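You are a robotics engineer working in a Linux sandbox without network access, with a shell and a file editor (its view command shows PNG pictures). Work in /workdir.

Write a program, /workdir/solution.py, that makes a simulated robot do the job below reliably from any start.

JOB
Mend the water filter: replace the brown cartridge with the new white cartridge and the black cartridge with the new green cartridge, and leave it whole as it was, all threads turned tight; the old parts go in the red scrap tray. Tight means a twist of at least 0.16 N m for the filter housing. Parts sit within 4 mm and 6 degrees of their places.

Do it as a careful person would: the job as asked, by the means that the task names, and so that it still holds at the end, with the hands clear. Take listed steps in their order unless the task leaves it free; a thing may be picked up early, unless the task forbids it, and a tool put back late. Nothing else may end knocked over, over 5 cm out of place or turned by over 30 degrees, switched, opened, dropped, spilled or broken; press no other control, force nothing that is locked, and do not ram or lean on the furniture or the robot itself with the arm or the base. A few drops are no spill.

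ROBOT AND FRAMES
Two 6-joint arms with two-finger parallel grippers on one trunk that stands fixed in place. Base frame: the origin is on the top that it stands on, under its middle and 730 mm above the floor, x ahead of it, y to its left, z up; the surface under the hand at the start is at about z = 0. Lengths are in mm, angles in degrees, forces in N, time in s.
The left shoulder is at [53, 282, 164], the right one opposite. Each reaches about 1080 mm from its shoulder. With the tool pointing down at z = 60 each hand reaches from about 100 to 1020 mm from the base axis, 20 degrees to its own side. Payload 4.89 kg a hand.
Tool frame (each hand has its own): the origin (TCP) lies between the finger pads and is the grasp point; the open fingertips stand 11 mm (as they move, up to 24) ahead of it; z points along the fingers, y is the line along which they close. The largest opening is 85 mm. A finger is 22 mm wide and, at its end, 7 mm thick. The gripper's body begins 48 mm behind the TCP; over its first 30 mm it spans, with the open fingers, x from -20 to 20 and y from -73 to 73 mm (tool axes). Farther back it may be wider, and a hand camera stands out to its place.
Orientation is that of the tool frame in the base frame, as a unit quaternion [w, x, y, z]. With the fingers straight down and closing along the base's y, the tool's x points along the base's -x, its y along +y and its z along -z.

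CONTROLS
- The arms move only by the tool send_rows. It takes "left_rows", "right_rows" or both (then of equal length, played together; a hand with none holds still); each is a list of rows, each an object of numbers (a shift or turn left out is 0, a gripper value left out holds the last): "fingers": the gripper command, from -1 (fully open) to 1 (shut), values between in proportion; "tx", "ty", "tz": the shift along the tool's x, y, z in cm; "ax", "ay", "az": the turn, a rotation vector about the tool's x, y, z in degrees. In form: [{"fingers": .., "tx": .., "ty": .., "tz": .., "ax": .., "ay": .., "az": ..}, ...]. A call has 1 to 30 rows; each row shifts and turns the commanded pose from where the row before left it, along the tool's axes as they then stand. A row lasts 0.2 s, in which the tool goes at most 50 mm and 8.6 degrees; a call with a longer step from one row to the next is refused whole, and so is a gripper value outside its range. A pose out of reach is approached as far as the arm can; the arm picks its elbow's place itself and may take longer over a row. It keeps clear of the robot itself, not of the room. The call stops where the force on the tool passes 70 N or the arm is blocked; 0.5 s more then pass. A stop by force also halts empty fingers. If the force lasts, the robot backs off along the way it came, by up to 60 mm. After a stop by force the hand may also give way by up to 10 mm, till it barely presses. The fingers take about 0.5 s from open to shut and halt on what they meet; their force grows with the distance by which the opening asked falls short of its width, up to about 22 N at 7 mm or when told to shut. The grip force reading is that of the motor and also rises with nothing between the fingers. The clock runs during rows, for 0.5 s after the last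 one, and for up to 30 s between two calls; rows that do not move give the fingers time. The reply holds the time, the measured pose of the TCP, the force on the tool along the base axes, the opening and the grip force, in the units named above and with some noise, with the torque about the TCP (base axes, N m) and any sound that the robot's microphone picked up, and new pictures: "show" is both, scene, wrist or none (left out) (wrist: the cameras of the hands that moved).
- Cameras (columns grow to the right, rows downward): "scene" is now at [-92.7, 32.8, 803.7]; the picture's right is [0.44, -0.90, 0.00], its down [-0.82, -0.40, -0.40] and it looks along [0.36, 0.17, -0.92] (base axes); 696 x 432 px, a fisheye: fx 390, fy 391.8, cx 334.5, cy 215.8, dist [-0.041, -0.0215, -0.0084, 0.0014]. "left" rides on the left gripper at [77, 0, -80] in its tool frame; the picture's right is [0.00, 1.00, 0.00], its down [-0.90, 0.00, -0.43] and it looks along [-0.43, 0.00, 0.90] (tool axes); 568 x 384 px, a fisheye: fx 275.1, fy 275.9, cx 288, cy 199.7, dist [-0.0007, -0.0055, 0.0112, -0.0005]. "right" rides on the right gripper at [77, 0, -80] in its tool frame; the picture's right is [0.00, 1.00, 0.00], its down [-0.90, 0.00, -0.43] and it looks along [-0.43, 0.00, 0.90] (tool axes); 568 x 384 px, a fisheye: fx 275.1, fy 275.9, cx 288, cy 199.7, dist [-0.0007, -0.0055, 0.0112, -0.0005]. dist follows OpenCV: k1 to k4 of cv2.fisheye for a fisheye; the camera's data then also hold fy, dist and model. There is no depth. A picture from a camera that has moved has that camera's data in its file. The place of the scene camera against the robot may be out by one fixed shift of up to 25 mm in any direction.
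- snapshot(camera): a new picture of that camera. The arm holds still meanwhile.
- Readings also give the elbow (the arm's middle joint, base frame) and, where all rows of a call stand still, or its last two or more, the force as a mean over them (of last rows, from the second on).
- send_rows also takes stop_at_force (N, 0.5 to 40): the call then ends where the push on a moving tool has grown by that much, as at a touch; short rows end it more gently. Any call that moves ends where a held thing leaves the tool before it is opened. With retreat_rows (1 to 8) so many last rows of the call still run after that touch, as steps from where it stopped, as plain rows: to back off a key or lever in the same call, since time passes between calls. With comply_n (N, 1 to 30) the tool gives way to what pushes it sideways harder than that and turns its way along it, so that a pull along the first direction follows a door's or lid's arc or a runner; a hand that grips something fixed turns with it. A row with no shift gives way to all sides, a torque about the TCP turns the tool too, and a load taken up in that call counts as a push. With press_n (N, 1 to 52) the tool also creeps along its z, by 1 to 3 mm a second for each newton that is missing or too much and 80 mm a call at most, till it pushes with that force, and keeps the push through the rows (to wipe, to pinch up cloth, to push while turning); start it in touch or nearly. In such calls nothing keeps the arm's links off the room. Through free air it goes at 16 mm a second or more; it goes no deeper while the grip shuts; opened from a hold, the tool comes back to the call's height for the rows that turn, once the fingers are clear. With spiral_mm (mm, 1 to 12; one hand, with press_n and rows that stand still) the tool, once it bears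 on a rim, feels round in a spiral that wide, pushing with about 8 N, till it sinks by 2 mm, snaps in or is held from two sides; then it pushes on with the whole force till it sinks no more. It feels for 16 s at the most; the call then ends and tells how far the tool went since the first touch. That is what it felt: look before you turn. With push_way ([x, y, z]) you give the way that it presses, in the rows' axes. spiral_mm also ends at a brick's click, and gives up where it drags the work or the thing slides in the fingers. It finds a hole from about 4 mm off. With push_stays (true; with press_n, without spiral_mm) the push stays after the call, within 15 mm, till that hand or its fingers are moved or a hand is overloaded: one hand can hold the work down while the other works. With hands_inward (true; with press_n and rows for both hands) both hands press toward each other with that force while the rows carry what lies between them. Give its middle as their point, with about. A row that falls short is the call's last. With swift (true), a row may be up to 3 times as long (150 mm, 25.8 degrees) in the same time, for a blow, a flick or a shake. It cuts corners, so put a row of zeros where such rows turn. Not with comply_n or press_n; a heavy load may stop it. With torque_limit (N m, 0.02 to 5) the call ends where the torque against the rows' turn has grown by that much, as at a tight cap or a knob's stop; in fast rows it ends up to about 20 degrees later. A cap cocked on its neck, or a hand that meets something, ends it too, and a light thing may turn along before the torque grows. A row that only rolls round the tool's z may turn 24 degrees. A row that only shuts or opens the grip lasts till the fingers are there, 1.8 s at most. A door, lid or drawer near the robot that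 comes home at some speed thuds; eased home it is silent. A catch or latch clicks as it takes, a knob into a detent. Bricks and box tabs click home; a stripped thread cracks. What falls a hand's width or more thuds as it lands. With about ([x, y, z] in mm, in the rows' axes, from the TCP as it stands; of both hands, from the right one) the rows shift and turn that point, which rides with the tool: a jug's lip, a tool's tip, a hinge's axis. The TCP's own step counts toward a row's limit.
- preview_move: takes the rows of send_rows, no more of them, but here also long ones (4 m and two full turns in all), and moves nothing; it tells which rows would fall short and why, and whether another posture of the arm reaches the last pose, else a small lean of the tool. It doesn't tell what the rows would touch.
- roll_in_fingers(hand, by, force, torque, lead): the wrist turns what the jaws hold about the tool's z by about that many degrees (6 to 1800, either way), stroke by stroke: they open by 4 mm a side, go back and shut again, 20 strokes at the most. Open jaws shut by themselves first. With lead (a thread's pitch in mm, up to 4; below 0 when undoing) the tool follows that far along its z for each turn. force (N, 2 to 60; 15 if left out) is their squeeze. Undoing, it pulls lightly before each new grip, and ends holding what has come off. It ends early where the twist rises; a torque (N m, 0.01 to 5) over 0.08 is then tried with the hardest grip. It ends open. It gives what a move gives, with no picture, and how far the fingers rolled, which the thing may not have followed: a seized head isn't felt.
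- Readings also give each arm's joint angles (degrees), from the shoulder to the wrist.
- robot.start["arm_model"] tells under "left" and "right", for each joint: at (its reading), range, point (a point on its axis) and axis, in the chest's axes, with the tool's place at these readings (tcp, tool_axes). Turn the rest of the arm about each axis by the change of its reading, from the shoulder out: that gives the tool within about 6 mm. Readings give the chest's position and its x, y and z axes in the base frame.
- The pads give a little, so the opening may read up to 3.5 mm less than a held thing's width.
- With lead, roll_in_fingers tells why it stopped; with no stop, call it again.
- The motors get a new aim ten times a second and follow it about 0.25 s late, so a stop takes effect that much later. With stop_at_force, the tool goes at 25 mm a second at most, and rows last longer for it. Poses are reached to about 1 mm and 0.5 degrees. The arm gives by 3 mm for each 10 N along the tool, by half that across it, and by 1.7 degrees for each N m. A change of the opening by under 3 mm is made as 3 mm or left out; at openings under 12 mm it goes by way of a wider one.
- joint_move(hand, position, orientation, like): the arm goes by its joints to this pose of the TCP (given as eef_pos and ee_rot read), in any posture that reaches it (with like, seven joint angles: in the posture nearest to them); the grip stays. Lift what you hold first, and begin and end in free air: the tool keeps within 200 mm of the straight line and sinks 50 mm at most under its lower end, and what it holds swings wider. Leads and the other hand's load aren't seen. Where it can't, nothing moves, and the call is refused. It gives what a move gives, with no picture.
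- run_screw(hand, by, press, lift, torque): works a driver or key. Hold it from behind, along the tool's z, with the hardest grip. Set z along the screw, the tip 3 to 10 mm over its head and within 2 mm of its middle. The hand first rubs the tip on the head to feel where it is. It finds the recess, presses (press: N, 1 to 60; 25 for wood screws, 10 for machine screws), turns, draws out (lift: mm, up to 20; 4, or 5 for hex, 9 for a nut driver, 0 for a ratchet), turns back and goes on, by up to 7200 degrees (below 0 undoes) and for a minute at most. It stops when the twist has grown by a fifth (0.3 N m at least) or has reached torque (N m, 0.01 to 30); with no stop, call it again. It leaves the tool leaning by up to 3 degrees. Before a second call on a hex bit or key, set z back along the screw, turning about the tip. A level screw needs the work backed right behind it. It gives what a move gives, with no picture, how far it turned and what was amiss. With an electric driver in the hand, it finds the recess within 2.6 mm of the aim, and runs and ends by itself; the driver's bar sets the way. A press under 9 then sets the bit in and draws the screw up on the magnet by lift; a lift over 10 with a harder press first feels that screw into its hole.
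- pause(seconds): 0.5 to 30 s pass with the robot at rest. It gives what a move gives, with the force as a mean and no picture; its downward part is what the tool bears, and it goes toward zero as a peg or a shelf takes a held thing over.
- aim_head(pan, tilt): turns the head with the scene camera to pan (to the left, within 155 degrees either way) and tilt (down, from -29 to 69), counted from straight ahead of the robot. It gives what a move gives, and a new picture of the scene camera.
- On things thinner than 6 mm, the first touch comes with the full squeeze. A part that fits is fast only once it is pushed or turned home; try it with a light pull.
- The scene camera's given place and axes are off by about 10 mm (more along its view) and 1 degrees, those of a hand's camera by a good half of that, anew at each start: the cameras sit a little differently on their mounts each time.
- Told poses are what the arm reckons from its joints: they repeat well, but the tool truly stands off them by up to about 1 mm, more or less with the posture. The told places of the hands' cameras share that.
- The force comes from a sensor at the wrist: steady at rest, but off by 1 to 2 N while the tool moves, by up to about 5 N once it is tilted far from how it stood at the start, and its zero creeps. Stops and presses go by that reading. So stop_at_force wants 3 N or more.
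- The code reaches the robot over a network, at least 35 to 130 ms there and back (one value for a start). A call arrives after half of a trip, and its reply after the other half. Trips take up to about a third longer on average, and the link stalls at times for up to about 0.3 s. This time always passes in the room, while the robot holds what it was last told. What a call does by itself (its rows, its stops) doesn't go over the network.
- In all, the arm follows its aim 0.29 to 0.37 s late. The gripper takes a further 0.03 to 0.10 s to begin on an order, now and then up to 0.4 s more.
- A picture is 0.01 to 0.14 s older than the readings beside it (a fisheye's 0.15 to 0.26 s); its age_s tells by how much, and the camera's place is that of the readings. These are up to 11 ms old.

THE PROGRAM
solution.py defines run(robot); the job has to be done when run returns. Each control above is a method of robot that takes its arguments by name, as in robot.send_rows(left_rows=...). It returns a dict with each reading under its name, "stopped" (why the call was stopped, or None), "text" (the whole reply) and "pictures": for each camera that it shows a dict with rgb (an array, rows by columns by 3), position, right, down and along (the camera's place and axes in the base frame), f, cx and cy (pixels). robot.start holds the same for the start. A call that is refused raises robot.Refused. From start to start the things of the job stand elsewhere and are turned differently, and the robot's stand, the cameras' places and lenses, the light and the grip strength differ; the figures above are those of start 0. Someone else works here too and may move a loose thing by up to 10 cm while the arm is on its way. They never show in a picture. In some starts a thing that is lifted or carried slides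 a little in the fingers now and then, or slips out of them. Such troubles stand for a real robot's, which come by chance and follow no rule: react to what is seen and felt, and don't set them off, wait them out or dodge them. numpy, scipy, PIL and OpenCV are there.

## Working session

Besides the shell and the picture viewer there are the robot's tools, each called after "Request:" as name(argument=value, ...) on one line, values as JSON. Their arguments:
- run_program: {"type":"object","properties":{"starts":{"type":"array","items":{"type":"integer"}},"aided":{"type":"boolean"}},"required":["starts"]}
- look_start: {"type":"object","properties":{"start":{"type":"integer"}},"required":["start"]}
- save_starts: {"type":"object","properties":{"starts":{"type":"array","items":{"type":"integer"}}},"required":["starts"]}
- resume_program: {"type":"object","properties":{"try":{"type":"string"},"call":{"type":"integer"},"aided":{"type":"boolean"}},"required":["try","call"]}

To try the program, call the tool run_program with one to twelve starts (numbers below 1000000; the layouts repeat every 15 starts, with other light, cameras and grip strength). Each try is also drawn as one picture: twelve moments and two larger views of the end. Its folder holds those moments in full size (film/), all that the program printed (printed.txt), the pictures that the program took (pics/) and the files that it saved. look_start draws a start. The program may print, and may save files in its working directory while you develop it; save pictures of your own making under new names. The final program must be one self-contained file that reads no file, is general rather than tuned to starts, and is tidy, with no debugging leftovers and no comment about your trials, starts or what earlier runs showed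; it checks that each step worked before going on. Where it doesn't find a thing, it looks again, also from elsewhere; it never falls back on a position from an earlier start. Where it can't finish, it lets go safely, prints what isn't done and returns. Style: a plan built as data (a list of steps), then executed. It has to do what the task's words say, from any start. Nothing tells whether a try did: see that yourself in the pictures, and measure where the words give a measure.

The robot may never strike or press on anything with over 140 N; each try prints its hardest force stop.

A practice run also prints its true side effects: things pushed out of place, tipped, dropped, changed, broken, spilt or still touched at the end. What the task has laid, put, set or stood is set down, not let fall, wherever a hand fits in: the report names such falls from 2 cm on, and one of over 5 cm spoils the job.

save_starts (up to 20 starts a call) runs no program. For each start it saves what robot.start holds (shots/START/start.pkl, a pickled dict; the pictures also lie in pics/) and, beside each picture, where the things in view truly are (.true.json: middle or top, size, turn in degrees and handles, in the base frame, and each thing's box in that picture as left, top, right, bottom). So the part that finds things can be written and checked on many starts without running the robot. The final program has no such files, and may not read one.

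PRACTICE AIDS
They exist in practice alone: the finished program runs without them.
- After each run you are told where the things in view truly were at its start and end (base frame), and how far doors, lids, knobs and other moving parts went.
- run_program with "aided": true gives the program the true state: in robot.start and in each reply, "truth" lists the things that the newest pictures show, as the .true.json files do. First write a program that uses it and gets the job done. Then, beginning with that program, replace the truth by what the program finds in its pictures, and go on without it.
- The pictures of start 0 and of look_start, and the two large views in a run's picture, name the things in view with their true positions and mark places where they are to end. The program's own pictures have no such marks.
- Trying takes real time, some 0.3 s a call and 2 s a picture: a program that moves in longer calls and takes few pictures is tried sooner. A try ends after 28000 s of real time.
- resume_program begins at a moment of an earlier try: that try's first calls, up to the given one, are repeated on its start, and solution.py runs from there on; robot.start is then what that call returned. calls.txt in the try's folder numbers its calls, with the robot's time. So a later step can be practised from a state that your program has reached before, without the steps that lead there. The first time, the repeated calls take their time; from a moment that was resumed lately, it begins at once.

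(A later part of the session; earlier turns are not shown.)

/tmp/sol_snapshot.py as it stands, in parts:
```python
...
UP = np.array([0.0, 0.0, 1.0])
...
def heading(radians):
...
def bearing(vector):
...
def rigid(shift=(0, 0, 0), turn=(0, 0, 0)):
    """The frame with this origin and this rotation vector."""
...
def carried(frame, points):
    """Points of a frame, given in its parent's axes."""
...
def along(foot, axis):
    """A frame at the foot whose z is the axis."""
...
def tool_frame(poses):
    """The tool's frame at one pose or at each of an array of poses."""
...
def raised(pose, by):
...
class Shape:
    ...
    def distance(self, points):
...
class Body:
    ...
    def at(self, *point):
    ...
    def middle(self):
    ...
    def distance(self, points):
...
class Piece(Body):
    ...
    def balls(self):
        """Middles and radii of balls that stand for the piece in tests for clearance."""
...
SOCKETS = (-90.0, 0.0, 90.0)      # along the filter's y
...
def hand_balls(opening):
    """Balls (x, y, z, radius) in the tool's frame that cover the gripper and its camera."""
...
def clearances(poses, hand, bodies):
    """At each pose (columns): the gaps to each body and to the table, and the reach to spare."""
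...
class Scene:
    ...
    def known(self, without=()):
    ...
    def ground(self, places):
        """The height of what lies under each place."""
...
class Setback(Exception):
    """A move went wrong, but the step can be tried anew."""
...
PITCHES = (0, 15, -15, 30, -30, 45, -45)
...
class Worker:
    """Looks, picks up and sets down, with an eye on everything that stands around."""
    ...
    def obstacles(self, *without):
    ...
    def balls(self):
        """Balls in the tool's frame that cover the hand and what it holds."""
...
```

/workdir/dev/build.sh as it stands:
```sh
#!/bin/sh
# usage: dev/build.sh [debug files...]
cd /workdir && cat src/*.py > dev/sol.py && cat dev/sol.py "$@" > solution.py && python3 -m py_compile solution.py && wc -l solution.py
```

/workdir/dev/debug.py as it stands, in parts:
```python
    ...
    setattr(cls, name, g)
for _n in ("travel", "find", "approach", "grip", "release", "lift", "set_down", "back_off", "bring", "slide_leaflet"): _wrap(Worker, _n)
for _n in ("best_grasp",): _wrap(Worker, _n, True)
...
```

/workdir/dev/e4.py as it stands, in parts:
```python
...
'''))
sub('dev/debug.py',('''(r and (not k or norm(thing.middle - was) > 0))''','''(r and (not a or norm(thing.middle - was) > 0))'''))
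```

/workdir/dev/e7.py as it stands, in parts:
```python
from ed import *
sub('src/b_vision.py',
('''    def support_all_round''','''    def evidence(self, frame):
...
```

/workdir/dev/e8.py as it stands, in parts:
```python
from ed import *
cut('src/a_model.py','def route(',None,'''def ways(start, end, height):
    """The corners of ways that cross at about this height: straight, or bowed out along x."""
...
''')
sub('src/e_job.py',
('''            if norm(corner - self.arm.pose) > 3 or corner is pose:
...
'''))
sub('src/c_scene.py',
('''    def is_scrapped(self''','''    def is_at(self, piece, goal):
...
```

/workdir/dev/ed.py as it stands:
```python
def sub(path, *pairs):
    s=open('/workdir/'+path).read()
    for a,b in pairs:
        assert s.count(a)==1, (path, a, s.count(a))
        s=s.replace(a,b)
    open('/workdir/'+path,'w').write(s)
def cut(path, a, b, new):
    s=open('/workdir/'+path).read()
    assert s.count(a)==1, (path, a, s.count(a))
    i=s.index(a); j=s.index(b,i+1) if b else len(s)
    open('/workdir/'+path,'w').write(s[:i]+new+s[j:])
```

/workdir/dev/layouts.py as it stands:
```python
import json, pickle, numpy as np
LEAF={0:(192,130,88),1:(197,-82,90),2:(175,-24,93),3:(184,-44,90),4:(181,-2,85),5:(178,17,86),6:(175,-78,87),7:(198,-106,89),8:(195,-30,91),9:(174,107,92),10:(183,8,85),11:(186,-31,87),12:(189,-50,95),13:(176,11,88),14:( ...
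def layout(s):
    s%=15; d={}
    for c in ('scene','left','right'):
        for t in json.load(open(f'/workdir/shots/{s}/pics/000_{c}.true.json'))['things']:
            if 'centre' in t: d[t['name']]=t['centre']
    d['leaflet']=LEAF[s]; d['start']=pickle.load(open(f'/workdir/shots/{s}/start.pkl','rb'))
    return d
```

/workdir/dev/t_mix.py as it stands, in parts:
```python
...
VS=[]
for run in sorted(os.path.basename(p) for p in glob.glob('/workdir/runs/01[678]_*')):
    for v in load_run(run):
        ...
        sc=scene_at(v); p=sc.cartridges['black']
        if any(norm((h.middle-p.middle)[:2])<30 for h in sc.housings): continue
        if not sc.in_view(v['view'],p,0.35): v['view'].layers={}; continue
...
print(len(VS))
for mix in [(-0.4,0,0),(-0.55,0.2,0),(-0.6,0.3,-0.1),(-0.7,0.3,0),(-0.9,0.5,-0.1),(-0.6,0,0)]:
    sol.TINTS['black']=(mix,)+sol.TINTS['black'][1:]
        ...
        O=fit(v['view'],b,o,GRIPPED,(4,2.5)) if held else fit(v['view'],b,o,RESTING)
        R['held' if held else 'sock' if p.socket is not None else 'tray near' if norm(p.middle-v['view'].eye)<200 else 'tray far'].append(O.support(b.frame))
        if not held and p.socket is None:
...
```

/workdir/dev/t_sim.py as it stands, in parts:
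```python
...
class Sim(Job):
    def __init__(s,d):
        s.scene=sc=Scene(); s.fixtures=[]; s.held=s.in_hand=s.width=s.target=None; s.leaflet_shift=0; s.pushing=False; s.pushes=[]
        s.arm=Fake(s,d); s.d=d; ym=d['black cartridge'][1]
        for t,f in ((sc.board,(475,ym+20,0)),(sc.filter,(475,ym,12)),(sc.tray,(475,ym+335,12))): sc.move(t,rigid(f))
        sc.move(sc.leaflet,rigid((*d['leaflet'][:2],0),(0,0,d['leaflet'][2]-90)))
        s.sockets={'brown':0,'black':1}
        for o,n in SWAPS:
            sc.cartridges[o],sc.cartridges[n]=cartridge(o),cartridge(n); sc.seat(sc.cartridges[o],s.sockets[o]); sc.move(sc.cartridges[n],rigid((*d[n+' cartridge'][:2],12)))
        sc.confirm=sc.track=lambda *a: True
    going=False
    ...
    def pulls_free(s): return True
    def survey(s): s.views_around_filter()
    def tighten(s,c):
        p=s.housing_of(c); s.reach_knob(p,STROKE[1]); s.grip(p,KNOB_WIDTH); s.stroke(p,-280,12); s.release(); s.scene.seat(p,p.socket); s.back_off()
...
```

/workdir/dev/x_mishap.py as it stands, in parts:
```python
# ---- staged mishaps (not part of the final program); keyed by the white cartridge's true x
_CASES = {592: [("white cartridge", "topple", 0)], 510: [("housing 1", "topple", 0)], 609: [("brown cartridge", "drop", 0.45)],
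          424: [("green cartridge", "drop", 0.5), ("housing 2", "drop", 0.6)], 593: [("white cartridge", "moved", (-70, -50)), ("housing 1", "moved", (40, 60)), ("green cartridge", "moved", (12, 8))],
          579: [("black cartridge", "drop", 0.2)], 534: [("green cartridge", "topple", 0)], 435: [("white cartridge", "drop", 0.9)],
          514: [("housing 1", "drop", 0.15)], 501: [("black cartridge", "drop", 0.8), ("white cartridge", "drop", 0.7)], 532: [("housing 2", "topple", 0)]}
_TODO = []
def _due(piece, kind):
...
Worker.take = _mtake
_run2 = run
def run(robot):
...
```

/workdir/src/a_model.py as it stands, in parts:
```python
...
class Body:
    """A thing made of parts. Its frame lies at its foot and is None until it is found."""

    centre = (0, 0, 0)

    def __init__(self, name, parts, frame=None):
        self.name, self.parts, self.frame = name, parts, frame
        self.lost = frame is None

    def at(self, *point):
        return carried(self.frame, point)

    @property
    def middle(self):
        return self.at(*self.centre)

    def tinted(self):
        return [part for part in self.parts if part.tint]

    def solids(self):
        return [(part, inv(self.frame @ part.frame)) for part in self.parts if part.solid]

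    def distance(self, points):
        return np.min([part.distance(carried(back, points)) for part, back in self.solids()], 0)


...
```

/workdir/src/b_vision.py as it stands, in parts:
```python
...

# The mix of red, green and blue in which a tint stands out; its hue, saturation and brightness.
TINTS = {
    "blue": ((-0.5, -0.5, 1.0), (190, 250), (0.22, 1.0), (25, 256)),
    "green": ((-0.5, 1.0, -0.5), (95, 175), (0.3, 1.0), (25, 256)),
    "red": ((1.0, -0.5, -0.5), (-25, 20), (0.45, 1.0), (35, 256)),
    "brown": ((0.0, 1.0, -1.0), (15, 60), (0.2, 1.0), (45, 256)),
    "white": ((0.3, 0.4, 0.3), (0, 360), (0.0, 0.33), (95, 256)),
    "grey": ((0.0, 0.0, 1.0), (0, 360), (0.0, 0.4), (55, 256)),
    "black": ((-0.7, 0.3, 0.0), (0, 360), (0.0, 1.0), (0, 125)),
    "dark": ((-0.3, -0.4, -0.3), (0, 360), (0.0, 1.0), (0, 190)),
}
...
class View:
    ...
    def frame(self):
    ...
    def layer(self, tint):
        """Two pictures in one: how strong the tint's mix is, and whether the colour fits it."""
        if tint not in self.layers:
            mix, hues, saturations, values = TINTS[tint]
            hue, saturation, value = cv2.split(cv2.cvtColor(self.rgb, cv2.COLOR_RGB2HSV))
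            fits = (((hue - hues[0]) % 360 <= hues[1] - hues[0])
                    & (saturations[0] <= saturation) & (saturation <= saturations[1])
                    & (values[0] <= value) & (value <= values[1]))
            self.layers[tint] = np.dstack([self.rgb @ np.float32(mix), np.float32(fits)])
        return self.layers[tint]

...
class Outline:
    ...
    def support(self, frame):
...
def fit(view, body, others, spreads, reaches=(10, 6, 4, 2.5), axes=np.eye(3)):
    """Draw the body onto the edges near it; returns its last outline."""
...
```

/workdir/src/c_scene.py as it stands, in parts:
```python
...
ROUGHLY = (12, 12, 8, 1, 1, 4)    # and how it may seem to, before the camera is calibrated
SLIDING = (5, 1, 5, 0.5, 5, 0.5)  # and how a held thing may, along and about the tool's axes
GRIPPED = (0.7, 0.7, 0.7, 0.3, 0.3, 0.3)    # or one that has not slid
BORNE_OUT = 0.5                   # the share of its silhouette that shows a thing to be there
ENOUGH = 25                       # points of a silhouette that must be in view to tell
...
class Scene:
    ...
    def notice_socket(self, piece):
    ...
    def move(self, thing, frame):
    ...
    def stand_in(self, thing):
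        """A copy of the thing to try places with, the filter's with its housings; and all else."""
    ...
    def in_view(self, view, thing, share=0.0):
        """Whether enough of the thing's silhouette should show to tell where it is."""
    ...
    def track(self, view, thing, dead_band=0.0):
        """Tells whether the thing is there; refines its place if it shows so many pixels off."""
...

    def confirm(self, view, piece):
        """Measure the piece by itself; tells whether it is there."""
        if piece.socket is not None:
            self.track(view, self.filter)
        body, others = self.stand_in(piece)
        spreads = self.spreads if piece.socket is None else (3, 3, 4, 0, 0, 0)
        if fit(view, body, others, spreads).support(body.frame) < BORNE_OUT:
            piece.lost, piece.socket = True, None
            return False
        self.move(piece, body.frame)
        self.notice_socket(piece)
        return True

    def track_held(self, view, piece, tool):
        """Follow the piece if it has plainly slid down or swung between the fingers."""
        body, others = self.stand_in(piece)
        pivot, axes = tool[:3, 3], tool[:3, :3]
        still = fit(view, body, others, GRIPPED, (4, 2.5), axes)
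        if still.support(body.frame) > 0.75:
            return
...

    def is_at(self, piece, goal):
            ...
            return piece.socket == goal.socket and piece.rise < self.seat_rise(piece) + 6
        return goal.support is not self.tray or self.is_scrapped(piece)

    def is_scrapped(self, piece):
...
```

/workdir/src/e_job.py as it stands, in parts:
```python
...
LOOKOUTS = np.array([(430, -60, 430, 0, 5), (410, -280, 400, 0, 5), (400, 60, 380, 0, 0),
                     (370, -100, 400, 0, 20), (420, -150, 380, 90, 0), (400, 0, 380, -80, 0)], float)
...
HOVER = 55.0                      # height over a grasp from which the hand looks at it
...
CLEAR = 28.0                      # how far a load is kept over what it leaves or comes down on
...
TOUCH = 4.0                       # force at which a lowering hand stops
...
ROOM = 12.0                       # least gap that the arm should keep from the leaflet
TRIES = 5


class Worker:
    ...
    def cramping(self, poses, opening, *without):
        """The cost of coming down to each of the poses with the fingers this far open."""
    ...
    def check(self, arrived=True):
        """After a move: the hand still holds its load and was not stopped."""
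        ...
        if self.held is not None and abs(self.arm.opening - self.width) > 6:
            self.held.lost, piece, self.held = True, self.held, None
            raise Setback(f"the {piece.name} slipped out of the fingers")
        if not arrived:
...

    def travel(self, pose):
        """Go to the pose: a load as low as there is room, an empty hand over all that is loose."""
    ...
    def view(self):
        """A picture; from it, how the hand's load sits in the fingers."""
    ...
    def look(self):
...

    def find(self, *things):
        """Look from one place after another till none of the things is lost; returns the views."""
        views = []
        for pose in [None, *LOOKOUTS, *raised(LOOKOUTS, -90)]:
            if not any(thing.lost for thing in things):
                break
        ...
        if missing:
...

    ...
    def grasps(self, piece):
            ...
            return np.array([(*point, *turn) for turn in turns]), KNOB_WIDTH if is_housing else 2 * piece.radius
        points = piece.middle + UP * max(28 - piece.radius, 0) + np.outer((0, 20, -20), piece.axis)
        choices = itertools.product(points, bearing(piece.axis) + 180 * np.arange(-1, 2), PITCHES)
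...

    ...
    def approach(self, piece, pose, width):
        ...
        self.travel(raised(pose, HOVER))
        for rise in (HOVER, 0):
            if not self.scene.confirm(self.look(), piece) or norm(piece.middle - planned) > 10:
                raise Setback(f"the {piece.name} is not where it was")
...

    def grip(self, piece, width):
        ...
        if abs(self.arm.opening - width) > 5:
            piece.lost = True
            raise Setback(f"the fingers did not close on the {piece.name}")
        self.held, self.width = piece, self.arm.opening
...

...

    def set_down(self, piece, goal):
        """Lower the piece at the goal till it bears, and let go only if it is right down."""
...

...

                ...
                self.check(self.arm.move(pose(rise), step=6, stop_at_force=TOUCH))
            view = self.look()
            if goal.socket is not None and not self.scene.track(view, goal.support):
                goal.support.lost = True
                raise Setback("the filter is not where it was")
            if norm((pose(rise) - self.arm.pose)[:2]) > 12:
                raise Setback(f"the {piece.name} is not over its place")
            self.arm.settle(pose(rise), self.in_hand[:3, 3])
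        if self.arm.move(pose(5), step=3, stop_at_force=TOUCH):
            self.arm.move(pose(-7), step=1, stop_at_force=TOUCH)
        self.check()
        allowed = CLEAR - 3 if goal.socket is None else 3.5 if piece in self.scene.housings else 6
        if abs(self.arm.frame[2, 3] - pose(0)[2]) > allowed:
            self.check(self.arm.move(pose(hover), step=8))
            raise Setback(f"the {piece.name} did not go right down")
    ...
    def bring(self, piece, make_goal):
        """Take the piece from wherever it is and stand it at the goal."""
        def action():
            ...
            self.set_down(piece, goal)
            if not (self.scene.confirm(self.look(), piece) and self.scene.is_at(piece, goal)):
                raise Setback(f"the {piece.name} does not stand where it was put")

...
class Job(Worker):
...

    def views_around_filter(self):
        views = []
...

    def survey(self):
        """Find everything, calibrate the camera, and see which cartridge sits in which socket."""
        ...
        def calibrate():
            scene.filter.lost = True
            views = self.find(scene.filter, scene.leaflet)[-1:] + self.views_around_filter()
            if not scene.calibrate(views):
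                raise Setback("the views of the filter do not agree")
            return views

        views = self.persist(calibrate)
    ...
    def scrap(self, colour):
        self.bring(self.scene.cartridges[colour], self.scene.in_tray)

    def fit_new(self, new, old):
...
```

View /workdir/pics/m.png

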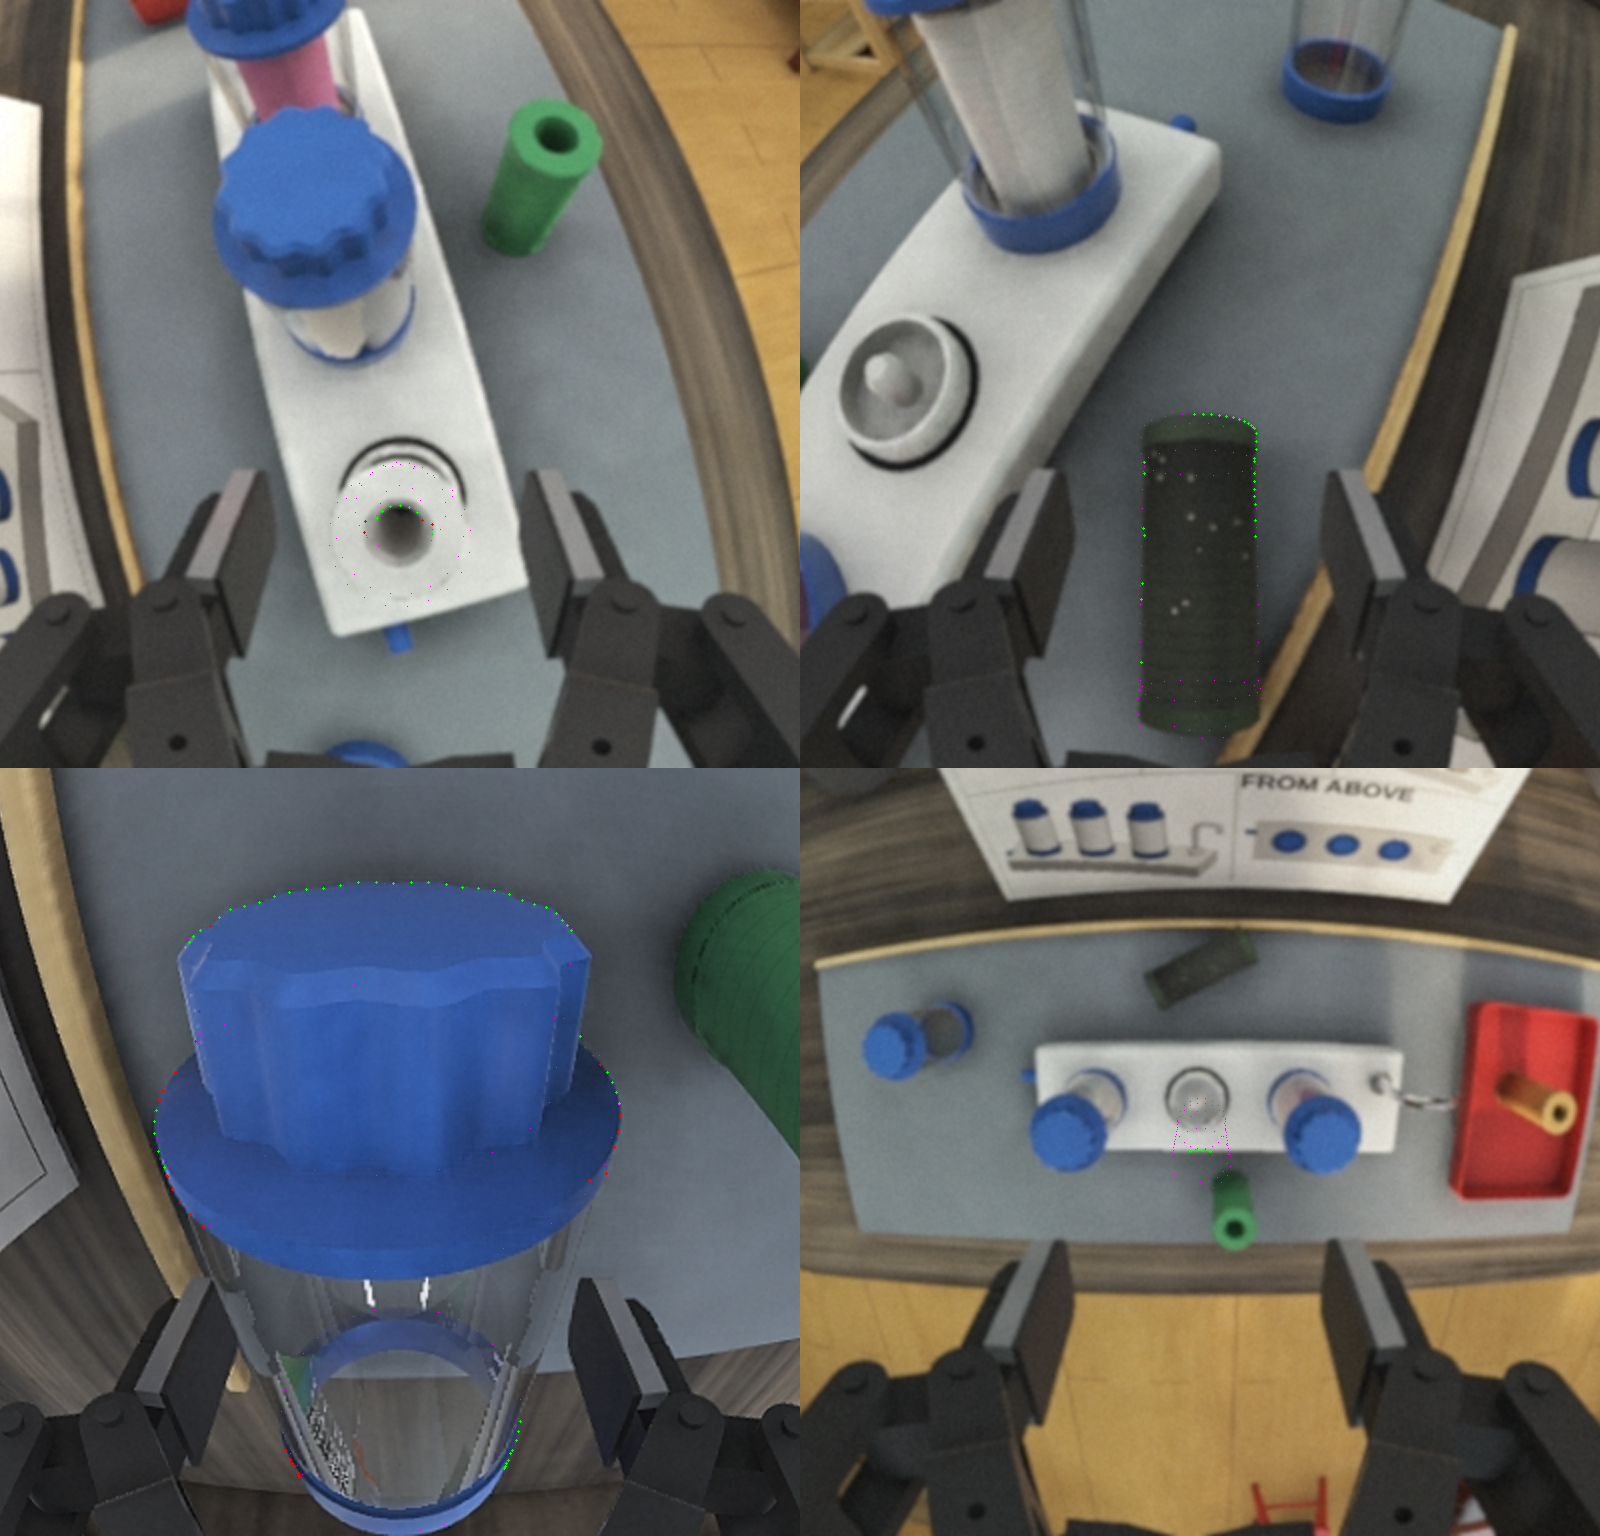

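```bash
cd /workdir/dev; wc -l /tmp/rand1.txt; grep -c " ok " /tmp/rand1.txt; grep -v " ok .* {}  *[0-9]*s$" /tmp/rand1.txt | cut -c1-270
```

```text
200 /tmp/rand1.txt
169
5 5 FAIL put the brown cartridge in the: there is no room to take the brown cartridge and set it down brown cartridge lies at [ 378. -166.] 179  high 40 {} ['there was no room to take ', 'there was no room to take '] 31s
15 0 ok white cartridge lies at [ 522. -230.] 151  high 97 {} ['there was no room to take '] 22s
23 8 FAIL put the brown cartridge in the: there is no room to take the brown cartridge and set it down brown cartridge lies at [ 573. -159.] 254  high 160 {} ['there was no room to take ', 'there was no room to take '] 20s
29 14 FAIL unscrew the housing of the bro: there is no room to take the housing 1 and set it down housing 1 lies at [ 576. -130.] 267  high 0 {}  0s
33 3 FAIL put the brown cartridge in the: there is no clear way for the hand brown cartridge lies at [367. -63.] 73  high 0 {'filter': (2, 'put the brown cart')} ['there is no clear way for ', 'there is no clear way for '] 16s
37 7 FAIL unscrew the housing of the bla: there is no room to take the housing 2 and set it down housing 2 lies at [ 383. -105.] 260  high 104 {} ['there was no room to take '] 5s
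39 9 ok brown cartridge lies at [ 378. -139.] 183  high 119 {'filter': (1, 'put the brown cart')}  10s
49 4 FAIL fit the green cartridge: there is no room to take the green cartridge and set it down green cartridge lies at [ 664. -145.] 92  high 97 {}  5s
53 8 FAIL put the housing over the green: there is no clear way for the hand housing 2 lies at [ 416. -305.] 390  high 124 {} ['there is no clear way for ', 'there is no clear way for '] 16s
55 10 FAIL put the housing over the green: there is no room to take the housing 2 and set it down housing 2 lies at [ 518. -149.] 202  high 120 {}  6s
57 12 FAIL unscrew the housing of the bro: there is no room to take the housing 1 and set it down housing 1 lies at [379. -47.] 109  high 80 {} ['there was no room to take '] 5s
59 14 FAIL unscrew the housing of the bro: there is no room to take the housing 1 and set it down housing 1 lies at [ 442. -260.] 347  high 60 {'housing 1': (2, 'unscrew the housin')} ['there was no room to take '] 5s
61 1 FAIL fit the white cartridge: there is no room to take the white cartridge and set it down white cartridge lies at [618. -90.] 360  high 92 {}  8s
65 5 FAIL put the black cartridge in the: there is no room to take the black cartridge and set it down black cartridge lies at [576.   9.] 72  high 97 {}  8s
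69 9 FAIL put the brown cartridge in the: there is no room to take the brown cartridge and set it down brown cartridge lies at [ 477. -199.] 30  high 40 {} ['there was no room to take ', 'there was no room to take '] 11s
71 11 ok green cartridge lies at [ 507. -178.] 293 [(40, 'white'), -40] high 259 {'leaflet': (2, 'fit the green cart'), 'housing 2': (2, 'fit the green cart')}  12s
75 0 ok housing 1 lies at [ 543. -141.] 55  high 97 {'housing 1': (-5, 'put the brown cart'), 'green cartridge': (3, 'unscrew the housin')}  8s
77 2 FAIL put the brown cartridge in the: there is no clear way for the hand brown cartridge lies at [ 583. -147.] 39 [(40, 'brown')] high 0 {} ['there is no clear way for ', 'there is no clear way for '] 24s
79 4 FAIL unscrew the housing of the bro: there is no room to take the housing 1 and set it down housing 1 lies at [ 386. -178.] 109  high 40 {} ['there was no room to take '] 3s
87 12 ok housing 2 lies at [ 470. -212.] 135  high 97 {'housing 2': (3, 'put the housing ov')}  13s
89 14 ok housing 1 lies at [ 590. -315.] 282 [(40, 'housi'), -40] high 97 {'reach': (2, 'put the housing ov')}  15s
93 3 ok housing 2 lies at [377.   4.] 287 [(60, 'white'), -60] high 124 {'housing 2': (-6, 'put the black cart')}  9s
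95 5 FAIL put the black cartridge in the: there is no room to take the black cartridge and set it down black cartridge lies at [560. -61.] 68  high 97 {} ['there was no room to take '] 8s
99 9 FAIL put the black cartridge in the: there is no room to take the black cartridge and set it down black cartridge lies at [573.  -3.] 121  high 97 {} ['there was no room to take '] 16s
105 0 ok green cartridge lies at [357. -97.] 104  high 97 {'board': (3, 'fit the green cart')}  12s
107 2 ok housing 1 lies at [ 423. -212.] 383  high 97 {} ['there was no room to take '] 18s
109 4 FAIL put the black cartridge in the: there is no room to take the black cartridge and set it down black cartridge lies at [374. -43.] 7  high 97 {}  9s
117 12 FAIL unscrew the housing of the bla: there is no room to take the housing 2 and set it down housing 2 lies at [569.  78.] 100  high 97 {}  4s
121 1 FAIL unscrew the housing of the bla: there is no room to take the housing 2 and set it down housing 2 lies at [569. 108.] 103  high 97 {}  4s
129 9 FAIL put the black cartridge in the: there is no room to take the black cartridge and set it down black cartridge lies at [566. -28.] 247  high 97 {} ['there was no room to take '] 13s
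137 2 ok housing 1 lies at [370. -52.] 283  high 97 {'housing 1': (-5, 'put the brown cart')}  11s
139 4 ok brown cartridge lies at [ 368. -220.] 269  high 119 {'reach': (2, 'fit the white cart')} ['there was no room to take '] 21s
141 6 FAIL unscrew the housing of the bro: there is no room to take the housing 1 and set it down housing 1 lies at [ 420. -265.] 306  high 0 {}  3s
143 8 FAIL unscrew the housing of the bro: there is no room to take the housing 1 and set it down housing 1 lies at [ 462. -260.] 183  high 100 {} ['there was no room to take '] 4s
147 12 FAIL put the housing over the green: there is no room to take the housing 2 and set it down housing 2 lies at [ 493. -154.] 20  high 144 {}  6s
151 1 ok brown cartridge lies at [ 575. -106.] 227 [(80, 'brown'), -80] high 139 {'filter': (3, 'put the brown cart')} ['there was no room to take '] 20s
157 7 FAIL fit the green cartridge: there is no room to take the green cartridge and set it down green cartridge lies at [ 351. -319.] 285  high 124 {}  5s
165 0 FAIL unscrew the housing of the bro: there is no room to take the housing 1 and set it down housing 1 lies at [573. -19.] 261  high 0 {}  0s
169 4 ok housing 2 lies at [583. -78.] 258 [(40, 'the h'), -40] high 97 {'housing 2': (-5, 'put the black cart')}  12s
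171 6 ok housing 2 lies at [371.  -3.] 77 [(80, 'white'), -80] high 97 {'housing 2': (-6, 'put the black cart'), 'filter': (3, 'unscrew the housin')}  11s
179 14 FAIL unscrew the housing of the bro: there is no room to take the housing 1 and set it down housing 1 lies at [ 376. -110.] 292  high 60 {} ['there was no room to take '] 10s
189 9 FAIL fit the green cartridge: there is no room to take the green cartridge and set it down green cartridge lies at [556. -83.] 90  high 97 {}  6s
191 11 FAIL put the brown cartridge in the: there is no room to take the brown cartridge and set it down brown cartridge lies at [566.  51.] 246 [(60, 'brown')] high 0 {}  5s
193 13 FAIL unscrew the housing of the bla: there is no room to take the housing 2 and set it down housing 2 lies at [381.  87.] 89  high 97 {}  4s
197 2 ok housing 2 lies at [576.  72.] 72 [(100, 'the h'), -100] high 97 {'filter': (2, 'unscrew the housin')}  7s
199 4 FAIL put the brown cartridge in the: there is no room to take the brown cartridge and set it down brown cartridge lies at [409. -74.] 89  high 0 {}  3s
```

```bash
cd /workdir/runs && for r in 021_start45 021_start54 021_start55; do grep -h "confirm \(white\|green\)" $r/log.txt | grep -o "confirm [a-z]* \|tilt [0-9]*" | tr -d '\n' | sed 's/confirm /\n/g' | uniq | tr '\n' ';'; echo; done; sed -n '/########/,/===== put the housing/p' 021_start45/log.txt | grep "track\|confirm\|search\|!!\|best_g\|stopped" | cut -c1-190 | head -40
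```

```text
;white tilt 0;white tilt 90;white tilt 0;green tilt 0;
;white tilt 0;green tilt 0;green tilt 90;green tilt 0;
;white tilt 0;green tilt 0;
  !! set_down Setback the white cartridge slipped out of the fingers
    search View white cartridge -> True cpu 1.6
    best_grasp white cartridge Goal -> ([ 546.7 -256.2   40.   -91.4  -15. ], 38) cpu 3.1
      confirm white cartridge True n132 s0.84 [ 546.8 -276.4   31. ] d [ 0.5 -0.2  0. ] err [ 0.8 -0.4  1. ] tilt 90 lean 90.0 rise -17.0
      confirm white cartridge True n110 s0.70 [ 546.5 -277.4   31. ] d [-0.3 -1.1  0. ] err [ 0.5 -1.4  1. ] tilt 90 lean 90.0 rise -17.0
      track_held white cartridge None n139 s0.17 (still n100 s0.56) [ 546.4 -277.8   58.7] d [0. 0. 0.] err [ 0.4 -0.8  0.7] tilt 90 lean 90.0 rise -17.0
      track green cartridge True n77 s0.87 [ 462.3 -172.6   59.5] d [ 3.4 -0.3  0. ] err [ 1.3  0.4 -0.5] tilt 0 lean 0.0 rise -36.0
      track_held white cartridge None n60 s0.40 (still n86 s0.45) [ 551.7 -272.4   88.1] d [0. 0. 0.] err [ 0.7 -0.4 -0.9] tilt 1 lean 0.1 rise -17.0
      > t236.1 12 {'stop_at_force': 4.0} [ 554.  -282.1   78.9  -74.9   74.8] F [2.  0.9 4. ] T 0.340 w 38.0 stopped in row 9 : touch 
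    confirm white cartridge True n64 s0.83 [ 553.1 -272.5   59.5] d [1.4 0.3 0. ] err [ 1.1 -0.5 -0.5] tilt 0 lean 0.0 rise -36.0
  best_grasp white cartridge Goal -> ([ 553.1 -272.5   91.   -75.     0. ], 38) cpu 0.1
    confirm white cartridge True n122 s0.78 [ 553.6 -271.7   59.5] d [0.5 0.7 0. ] err [ 1.6  0.3 -0.5] tilt 0 lean 0.0 rise -36.0
    confirm white cartridge True n123 s0.68 [ 553.  -272.    59.5] d [-0.6 -0.3  0. ] err [ 1.   0.  -0.5] tilt 0 lean 0.0 rise -36.0
    track_held white cartridge None n84 s0.80 (still n82 s0.23) [ 552.6 -271.9   87. ] d [0. 0. 0.] err [-0.4 -0.9 -0. ] tilt 0 lean 0.0 rise -36.0
    track_held white cartridge None n45 s0.38 (still n25 s0.13) [473.6 -55.7 144.2] d [0. 0. 0.] err [ 0.6 -0.7  0.2] tilt 0 lean 0.2 rise -36.0
    track filter True n170 s0.77 [477.8  35.3  12. ] d [2.7 0.7 0. ] err [3.2 0.3] tilt 0 yaw 90.0 yaw -1.0
    > t274.7 15 {'stop_at_force': 4.0} [476.4 -53.9 140.9 -60.2   0.1] F [ 0.1  0.5 -0.8] T 0.000 w 37.5 stopped in row 15 : touch 
  !! set_down Setback the white cartridge did not go right down
      track_held white cartridge None n41 s0.78 (still n37 s0.24) [476.2 -54.7 172. ] d [0. 0. 0.] err [ 0.2 -0.7 -0. ] tilt 0 lean 0.2 rise -36.0
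      track_held white cartridge None n90 s0.37 (still n78 s0.20) [ 552.7 -222.4   87.1] d [0. 0. 0.] err [-0.3 -0.4  0.1] tilt 0 lean 0.2 rise -36.0
      > t290.5 12 {'stop_at_force': 4.0} [ 553.3 -221.7   91.1  -60.2    0.1] F [0.1 0.6 0.6] T 0.000 w 37.5 stopped in row 7 : touch 
    confirm white cartridge True n120 s0.82 [ 554.6 -221.3   59.5] d [2.3 1.2 0. ] err [ 1.6  0.7 -0.5] tilt 0 lean 0.0 rise -36.0
  best_grasp white cartridge Goal -> ([ 554.6 -221.3   91.   -60.     0. ], 38) cpu 0.1
    confirm white cartridge True n119 s0.76 [ 554.5 -221.2   59.5] d [-0.1  0.1  0. ] err [ 1.5  0.8 -0.5] tilt 0 lean 0.0 rise -36.0
    confirm white cartridge True n122 s0.55 [ 554.3 -221.4   59.5] d [-0.2 -0.2  0. ] err [ 1.3  0.6 -0.5] tilt 0 lean 0.0 rise -36.0
    track_held white cartridge None n91 s0.33 (still n79 s0.33) [ 554.  -221.9   87.4] d [0. 0. 0.] err [ 1.  -0.9 -0.6] tilt 0 lean 0.1 rise -36.0
    track_held white cartridge None n38 s0.28 (still n29 s0.53) [475.9 -54.6 143.9] d [0. 0. 0.] err [ 0.9 -0.6 -0.1] tilt 0 lean 0.1 rise -36.0
    track filter True n173 s0.83 [477.6  35.2  12. ] d [-0.2 -0.1  0. ] err [2.9 0.2] tilt 0 yaw 90.0 yaw -1.0
    > t326.4 12 {'stop_at_force': 4.0} [475.7 -54.2 126.5 -60.3   0.1] F [0.  0.2 0.9] T 0.010 w 37.5 stopped in row 8 : touch 
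  track filter True n177 s0.86 [477.6  35.4  12. ] d [0.  0.2 0. ] err [2.9 0.4] tilt 0 yaw 90.0 yaw -0.9
  confirm white cartridge True n42 s0.83 [476.8 -54.   95.6] d [0.8 0.8 0.1] err [ 1.8 -0.  -0.4] tilt 0 lean 0.0 rise 0.1
```

```bash
cd /workdir/dev && cat > t_lie2.py <<'EOF'
from t_sim import *
import collections
R=collections.defaultdict(list)
for k in range(240):
    rng=np.random.default_rng(k); d=layout(k); j=Sim(d); sc=j.scene; s=k%2; H=sc.housings[s]
    kind=('housing','cart')[(k//2)%2]
    if kind=='cart': H.socket=None; H.frame=rigid((400,sc.filter.middle[1]-330,12)); p=sc.cartridges[('brown','black')[s]]
    else: p=H
    p.socket=None; base=sc.filter.at(0,SOCKETS[s],0)[:2]
    for _ in range(500):
        a=rng.uniform(0,7); q=base+rng.uniform(-140,140,2); ax=heading(np.array(a)); z=sc.ground(np.array([[*q,0]]))[0]
        p.frame=along(np.r_[q,z+p.radius]-ax*p.length/2,ax); B=p.balls(); P=carried(p.frame,B[:,:3])
        if z<20 and all((o.distance(P)-B[:,3]).min()>-1.5 for o in sc.known([p])): break
    obs=[b for b in j.obstacles(p) if b is not sc.leaflet and not (isinstance(b,Piece) and b.socket is None)]
    def ok(offs,pitches,slack,up=0):
        pts=p.middle+UP*(max(28-p.radius,0)+up)+np.outer(offs,p.axis)
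        poses=np.array([(*pt,*t) for pt,*t in itertools.product(pts,bearing(p.axis)+180*np.arange(-1,2),pitches)])
        g=np.min([clearances(raised(poses,r),hand_balls(2*p.radius+slack),obs) for r in (0,40,110)],0).min(0)>2
        lean=-tool_frame(poses)[:,:3,2]@p.axis
        return g.any(), (g&(lean>0.2)).any(), (g&(abs(lean)>0.2)).any()
    for name,a in (('now',((0,20,-20),PITCHES,20)),('slack10',((0,20,-20),PITCHES,10)),('ends',((0,17,-17,34,-34),PITCHES,20)),('both+60',((0,17,-17,34,-34),PITCHES+(60,-60),10)),('both',((0,17,-17,34,-34),PITCHES,10))):
        R[kind,name].append(ok(*a))
for k in R: print(k,'any/upright/either end',np.mean(R[k],0))
EOF
python3 t_lie2.py
```

```text
('housing', 'now') any/upright/either end [0.9 0.9 0.9]
('housing', 'slack10') any/upright/either end [0.92 0.9  0.9 ]
('housing', 'ends') any/upright/either end [0.93 0.93 0.93]
('housing', 'both+60') any/upright/either end [0.93 0.93 0.93]
('housing', 'both') any/upright/either end [0.93 0.93 0.93]
('cart', 'now') any/upright/either end [0.88 0.78 0.86]
('cart', 'slack10') any/upright/either end [0.88 0.8  0.88]
('cart', 'ends') any/upright/either end [0.9  0.86 0.9 ]
('cart', 'both+60') any/upright/either end [0.92 0.88 0.92]
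('cart', 'both') any/upright/either end [0.92 0.88 0.92]
```

```bash
cd /workdir/dev && python3 - <<'EOF'
from ed import *
sub('src/b_vision.py',
('''# The mix of red, green and blue in which a tint stands out; its hue, saturation and brightness.''',
 '''# The mixes of red, green and blue in which a tint stands out; its hue, saturation and brightness.'''),
('"blue": ((-0.5, -0.5, 1.0),','"blue": ([(-0.5, -0.5, 1.0)],'),
('"green": ((-0.5, 1.0, -0.5),','"green": ([(-0.5, 1.0, -0.5)],'),
('"red": ((1.0, -0.5, -0.5),','"red": ([(1.0, -0.5, -0.5)],'),
('"brown": ((0.0, 1.0, -1.0),','"brown": ([(0.0, 1.0, -1.0)],'),
('"white": ((0.3, 0.4, 0.3),','"white": ([(0.3, 0.4, 0.3)],'),
('"grey": ((0.0, 0.0, 1.0),','"grey": ([(0.0, 0.0, 1.0)],'),
('"black": ((-0.7, 0.3, 0.0),','"black": ([(-0.9, 0.3, 0.0), (0.0, 0.0, -0.6)],'),
('"dark": ((-0.3, -0.4, -0.3),','"dark": ([(-0.3, -0.4, -0.3)],'),
("how strong the tint's mix is","how strong the tint's weakest mix is"),
('mix, hues, saturations, values = TINTS[tint]','mixes, hues, saturations, values = TINTS[tint]'),
('np.dstack([self.rgb @ np.float32(mix), np.float32(fits)])','np.dstack([(self.rgb @ np.float32(mixes).T).min(-1), np.float32(fits)])'),
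)
cut('src/c_scene.py','    def confirm(','    def track_held(','''    def confirm(self, view, piece, least=BORNE_OUT):
        """Measure the piece by itself; it counts as lost if less of it is borne out than the least."""
        if piece.socket is not None:
            self.track(view, self.filter)
        body, others = self.stand_in(piece)
        outline = fit(view, body, others, self.spreads if piece.socket is None else SEATED)
        if outline.support(body.frame) >= BORNE_OUT:
            self.move(piece, body.frame)
            self.notice_socket(piece)
        elif outline.expected >= ENOUGH and outline.support(body.frame) < least:
            piece.lose()
        return not piece.lost

''')
sub('src/c_scene.py',
('SLIDING = (5, 1, 5, 0.5, 5, 0.5)  # and how a held thing may,','SEATED = (3, 3, 4, 0, 0, 0)       # and how one on a socket may\nSLIDING = (5, 1, 5, 0.5, 5, 0.5)  # and how a held thing may,'),
('''        return goal.support is not self.tray or self.is_scrapped(piece)''',
 '''        return self.is_scrapped(piece) if goal.support is self.tray else piece.lean < 6 and piece.socket is None'''),
)
sub('src/a_model.py',
('''    @property
    def axis(self):''','''    def lose(self):
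        self.lost, self.socket = True, None

    @property
    def axis(self):'''))
sub('src/e_job.py',
('''TRIES = 5
''','''NUDGES = ((2.5, 0), (-2.5, 0), (0, 2.5), (0, -2.5))    # where to feel for a socket after a miss
TRIES = 5
'''),
('''            self.held.lost, piece, self.held = True, self.held, None
''','''            piece, self.held = self.held, None
            piece.lose()
'''),
('''    def find(self, *things):
        """Look from one place after another till none of the things is lost; returns the views."""
        views = []
        for pose in [None, *LOOKOUTS, *raised(LOOKOUTS, -90)]:
''','''    def poses_around(self, thing):
        """Poses that show the thing's place from each side from which there is room."""
        for yaw in (-90, 0, 90, 175):
            poses = np.array([(*(thing.middle - back * heading(np.radians(yaw)))[:2], 240, yaw, 0)
                              for back in (70, 35, 0)])
            costs = self.cramping(poses, self.arm.opening) + [0, 5, 10]
            if np.isfinite(costs.min()):
                yield poses[costs.argmin()]

    def find(self, *things):
        """Look from one place after another till none of the things is lost; returns the views."""
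        last_seen = [thing for thing in things if isinstance(thing, Piece) and thing.frame is not None]
        near = [pose for thing in last_seen for pose in self.poses_around(thing)]
        views = []
        for pose in [None, *near, *LOOKOUTS, *raised(LOOKOUTS, -90)]:
'''),
('np.outer((0, 20, -20), piece.axis)','np.outer((0, 17, 34, -17), piece.axis)'),
('''        for rise in (HOVER, 0):
            if not self.scene.confirm(self.look(), piece) or norm''','''        for rise, least in ((HOVER, BORNE_OUT), (0, BORNE_OUT / 2)):
            if not self.scene.confirm(self.look(), piece, least) or norm'''),
('''            piece.lost = True
            raise Setback(f"the fingers did''','''            piece.lose()
            raise Setback(f"the fingers did'''),
('''    def set_down(self, piece, goal):''','''    def lower(self, pose, leeway, nudges):
        """Lower the load till it bears, anew after each nudge; tells whether it went right down."""
        for nudge in ((0, 0), *nudges):
            aim = pose + np.r_[nudge, 0, 0, 0]
            if any(nudge):
                self.arm.move(raised(self.arm.pose, 4))
                self.arm.move(np.r_[aim[:2], self.arm.pose[2:]])
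            if self.arm.move(raised(aim, 5), step=3, stop_at_force=TOUCH):
                self.arm.move(raised(aim, -7), step=1, stop_at_force=TOUCH)
            self.check()
            if abs(self.arm.frame[2, 3] - pose[2]) <= leeway:
                return True
        return False

    def set_down(self, piece, goal):'''),
('''        if self.arm.move(pose(5), step=3, stop_at_force=TOUCH):
            self.arm.move(pose(-7), step=1, stop_at_force=TOUCH)
        self.check()
        allowed = CLEAR - 3 if goal.socket is None else 3.5 if piece in self.scene.housings else 6
        if abs(self.arm.frame[2, 3] - pose(0)[2]) > allowed:
''','''        leeway = CLEAR - 3 if goal.socket is None else 3.5 if piece in self.scene.housings else 6
        if not self.lower(pose(0), leeway, () if goal.socket is None else NUDGES):
'''),
('''            if not (self.scene.confirm(self.look(), piece) and self.scene.is_at(piece, goal)):
''','''            view = self.look()
            if not (self.scene.in_view(view, piece) and self.scene.confirm(view, piece)):
                piece.lose()
                self.find(piece)
            if not self.scene.is_at(piece, goal):
'''),
('''        self.bring(self.scene.cartridges[colour], self.scene.in_tray)
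''','''        """Stand the cartridge in the tray; one that lies in it out of reach may stay there."""
        piece = self.scene.cartridges[colour]
        try:
            self.bring(piece, self.scene.in_tray)
        except Unfinished:
            if self.held is not None or piece.lost or not self.scene.is_scrapped(piece):
                raise
'''),
)
cut('src/e_job.py','    def views_around_filter(','    def survey(','')
sub('src/e_job.py',('''            views = self.find(scene.filter, scene.leaflet)[-1:] + self.views_around_filter()
''','''            views = self.find(scene.filter, scene.leaflet)[-1:]
            for pose in self.poses_around(scene.filter):
                self.travel(pose)
                views.append(self.view())
'''))
sub('dev/t_sim.py',("    def survey(s): s.views_around_filter()","    def survey(s):\n        for p in s.poses_around(s.scene.filter): s.travel(p)"),
("sc.confirm=sc.track=lambda *a: True","sc.confirm=sc.track=sc.in_view=lambda *a: True"))
sub('dev/debug.py',('"set_down", "back_off"','"set_down", "lower", "back_off"'))
sub('dev/t_mix.py',("for mix in [(-0.4,0,0),(-0.55,0.2,0),(-0.6,0.3,-0.1),(-0.7,0.3,0),(-0.9,0.5,-0.1),(-0.6,0,0)]:","for mix in [[(-0.7,0.3,0)],[(-0.7,0.3,0),(0,0,-0.4)],[(-0.9,0.3,0),(0,0,-0.6)],[(-1,0.45,0),(0,0,-0.55)]]:"),
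("'/workdir/runs/01[678]_*')):","'/workdir/runs/01[678]_*')+glob.glob('/workdir/runs/021_start53')):"),
("        if any(norm((h.middle","        if p.socket is None and v['held']!=p.name and not any(t['name']==p.name and norm(p.middle-t['centre'])<8 for t in v['truth']): continue\n        if any(norm((h.middle"),
("'sock' if p.socket is not None else","'sock' if p.socket is not None else 'lying' if p.lean>45 else"))
EOF
./build.sh dev/debug.py dev/x_mishap.py; python3 t_mix.py
```

```text
1749 solution.py
210
[(-0.7, 0.3, 0)] {'held': [0.35, 0.39, 0.64], 'lying': [0.22, 0.3, 0.45], 'sock': [0.14, 0.7, 0.78], 'tray far': [0.5, 0.77, 0.85], 'tray near': [0.71, 0.73, 0.78], 'wrong': [0.63, 0.41, 0.08]}
[(-0.7, 0.3, 0), (0, 0, -0.4)] {'held': [0.35, 0.39, 0.64], 'lying': [0.63, 0.67, 0.72], 'sock': [0.11, 0.73, 0.79], 'tray far': [0.47, 0.78, 0.85], 'tray near': [0.66, 0.72, 0.78], 'wrong': [0.67, 0.45, 0.09]}
[(-0.9, 0.3, 0), (0, 0, -0.6)] {'held': [0.36, 0.42, 0.65], 'lying': [0.7, 0.72, 0.82], 'sock': [0.13, 0.72, 0.79], 'tray far': [0.48, 0.77, 0.86], 'tray near': [0.7, 0.71, 0.78], 'wrong': [0.7, 0.49, 0.12]}
[(-1, 0.45, 0), (0, 0, -0.55)] {'held': [0.37, 0.41, 0.64], 'lying': [0.69, 0.71, 0.81], 'sock': [0.13, 0.73, 0.79], 'tray far': [0.54, 0.79, 0.86], 'tray near': [0.74, 0.74, 0.79], 'wrong': [0.67, 0.49, 0.12]}
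```

```bash
cd /workdir/dev && python3 - <<'EOF'
from ed import *
sub('src/b_vision.py',('[(-0.9, 0.3, 0.0), (0.0, 0.0, -0.6)]','[(-1.0, 0.45, 0.0), (0.0, 0.0, -0.55)]'))
sub('dev/x_mishap.py',('_run2 = run','''_lower = Worker.lower
def _mlower(self, pose, leeway, nudges):
    c = _due(self.held, "bias") if nudges else None
    return _lower(self, pose + np.r_[c[2], 0, 0, 0] if c else pose, leeway, nudges)
Worker.lower = _mlower
_run2 = run'''),
('510: [("housing 1", "topple", 0)]','510: [("housing 1", "topple", 0), ("white cartridge", "bias", (-3, 2)), ("housing 2", "bias", (0, 4))]'),
('514: [("housing 1", "drop", 0.15)]','514: [("housing 1", "drop", 0.15), ("green cartridge", "bias", (1, -4)), ("housing 1", "bias", (3, -2))]'))
EOF
./build.sh dev/debug.py dev/x_mishap.py; python3 t_find.py 018_start30 018_start36 021_start45 021_start53 2>&1 | cut -c1-170 | tail -32
```

```text
1754 solution.py
021_start45 92.8 [ 477.  -56.  315. -190.   -0.] brown cartridge WRONG [476. -56.  96.] [478. -56. 116.]
021_start45 356.4 [475. -54. 304. -60.   0.] green cartridge miss [ 462. -173.   60.] [ 462. -173.   60.]
021_start53 245.0 [400.  59. 381.  -0.   0.] white cartridge WRONG [ 475. -155.   96.] [ 472. -149.  106.]
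021_start53 570.4 [431. -60. 430.   0.   5.] black cartridge WRONG [474. -64. 144.] [359. -64.  31.]
021_start53 576.8 [ 410. -279.  401.    0.    5.] black cartridge miss [474. -64. 144.] [474. -64. 144.]
021_start53 583.7 [401.  61. 380.   0.   0.] black cartridge WRONG [474. -64. 144.] [360. -63.  31.]
021_start53 583.7 [401.  61. 380.   0.   0.] green cartridge miss [571. -32.  60.] [571. -32.  60.]
021_start53 589.9 [371. -99. 401.   0.  20.] black cartridge WRONG [474. -64. 144.] [359. -61.  31.]
021_start53 597.4 [ 421. -150.  381.   90.   -0.] black cartridge WRONG [474. -64. 144.] [360. -64.  31.]
021_start53 634.1 [ 410. -280.  401.    0.    5.] black cartridge miss [360. -64.  31.] [360. -64.  31.]
021_start53 685.1 [ 410. -280.  401.   -0.    5.] black cartridge miss [359. -62.  31.] [359. -62.  31.]
021_start53 705.6 [ 420. -150.  381.   90.    0.] brown cartridge miss [464. 256.  64.] [464. 256.  64.]
('black', np.False_) {'ok': 13, 'unseen': 3, 'WRONG': 4, 'miss': 3}
('black', True) {'unseen': 4}
('brown', np.False_) {'unseen': 7, 'ok': 27, 'miss': 1}
('brown', True) {'unseen': 1, 'ok': 2, 'WRONG': 1}
('filter', np.False_) {'ok': 20}
('filter', True) {'ok': 72, 'unseen': 10}
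('green', np.False_) {'ok': 29, 'unseen': 1, 'miss': 2}
('green', True) {'unseen': 3}
('white', np.False_) {'ok': 5}
('white', True) {'unseen': 6, 'WRONG': 1}
```

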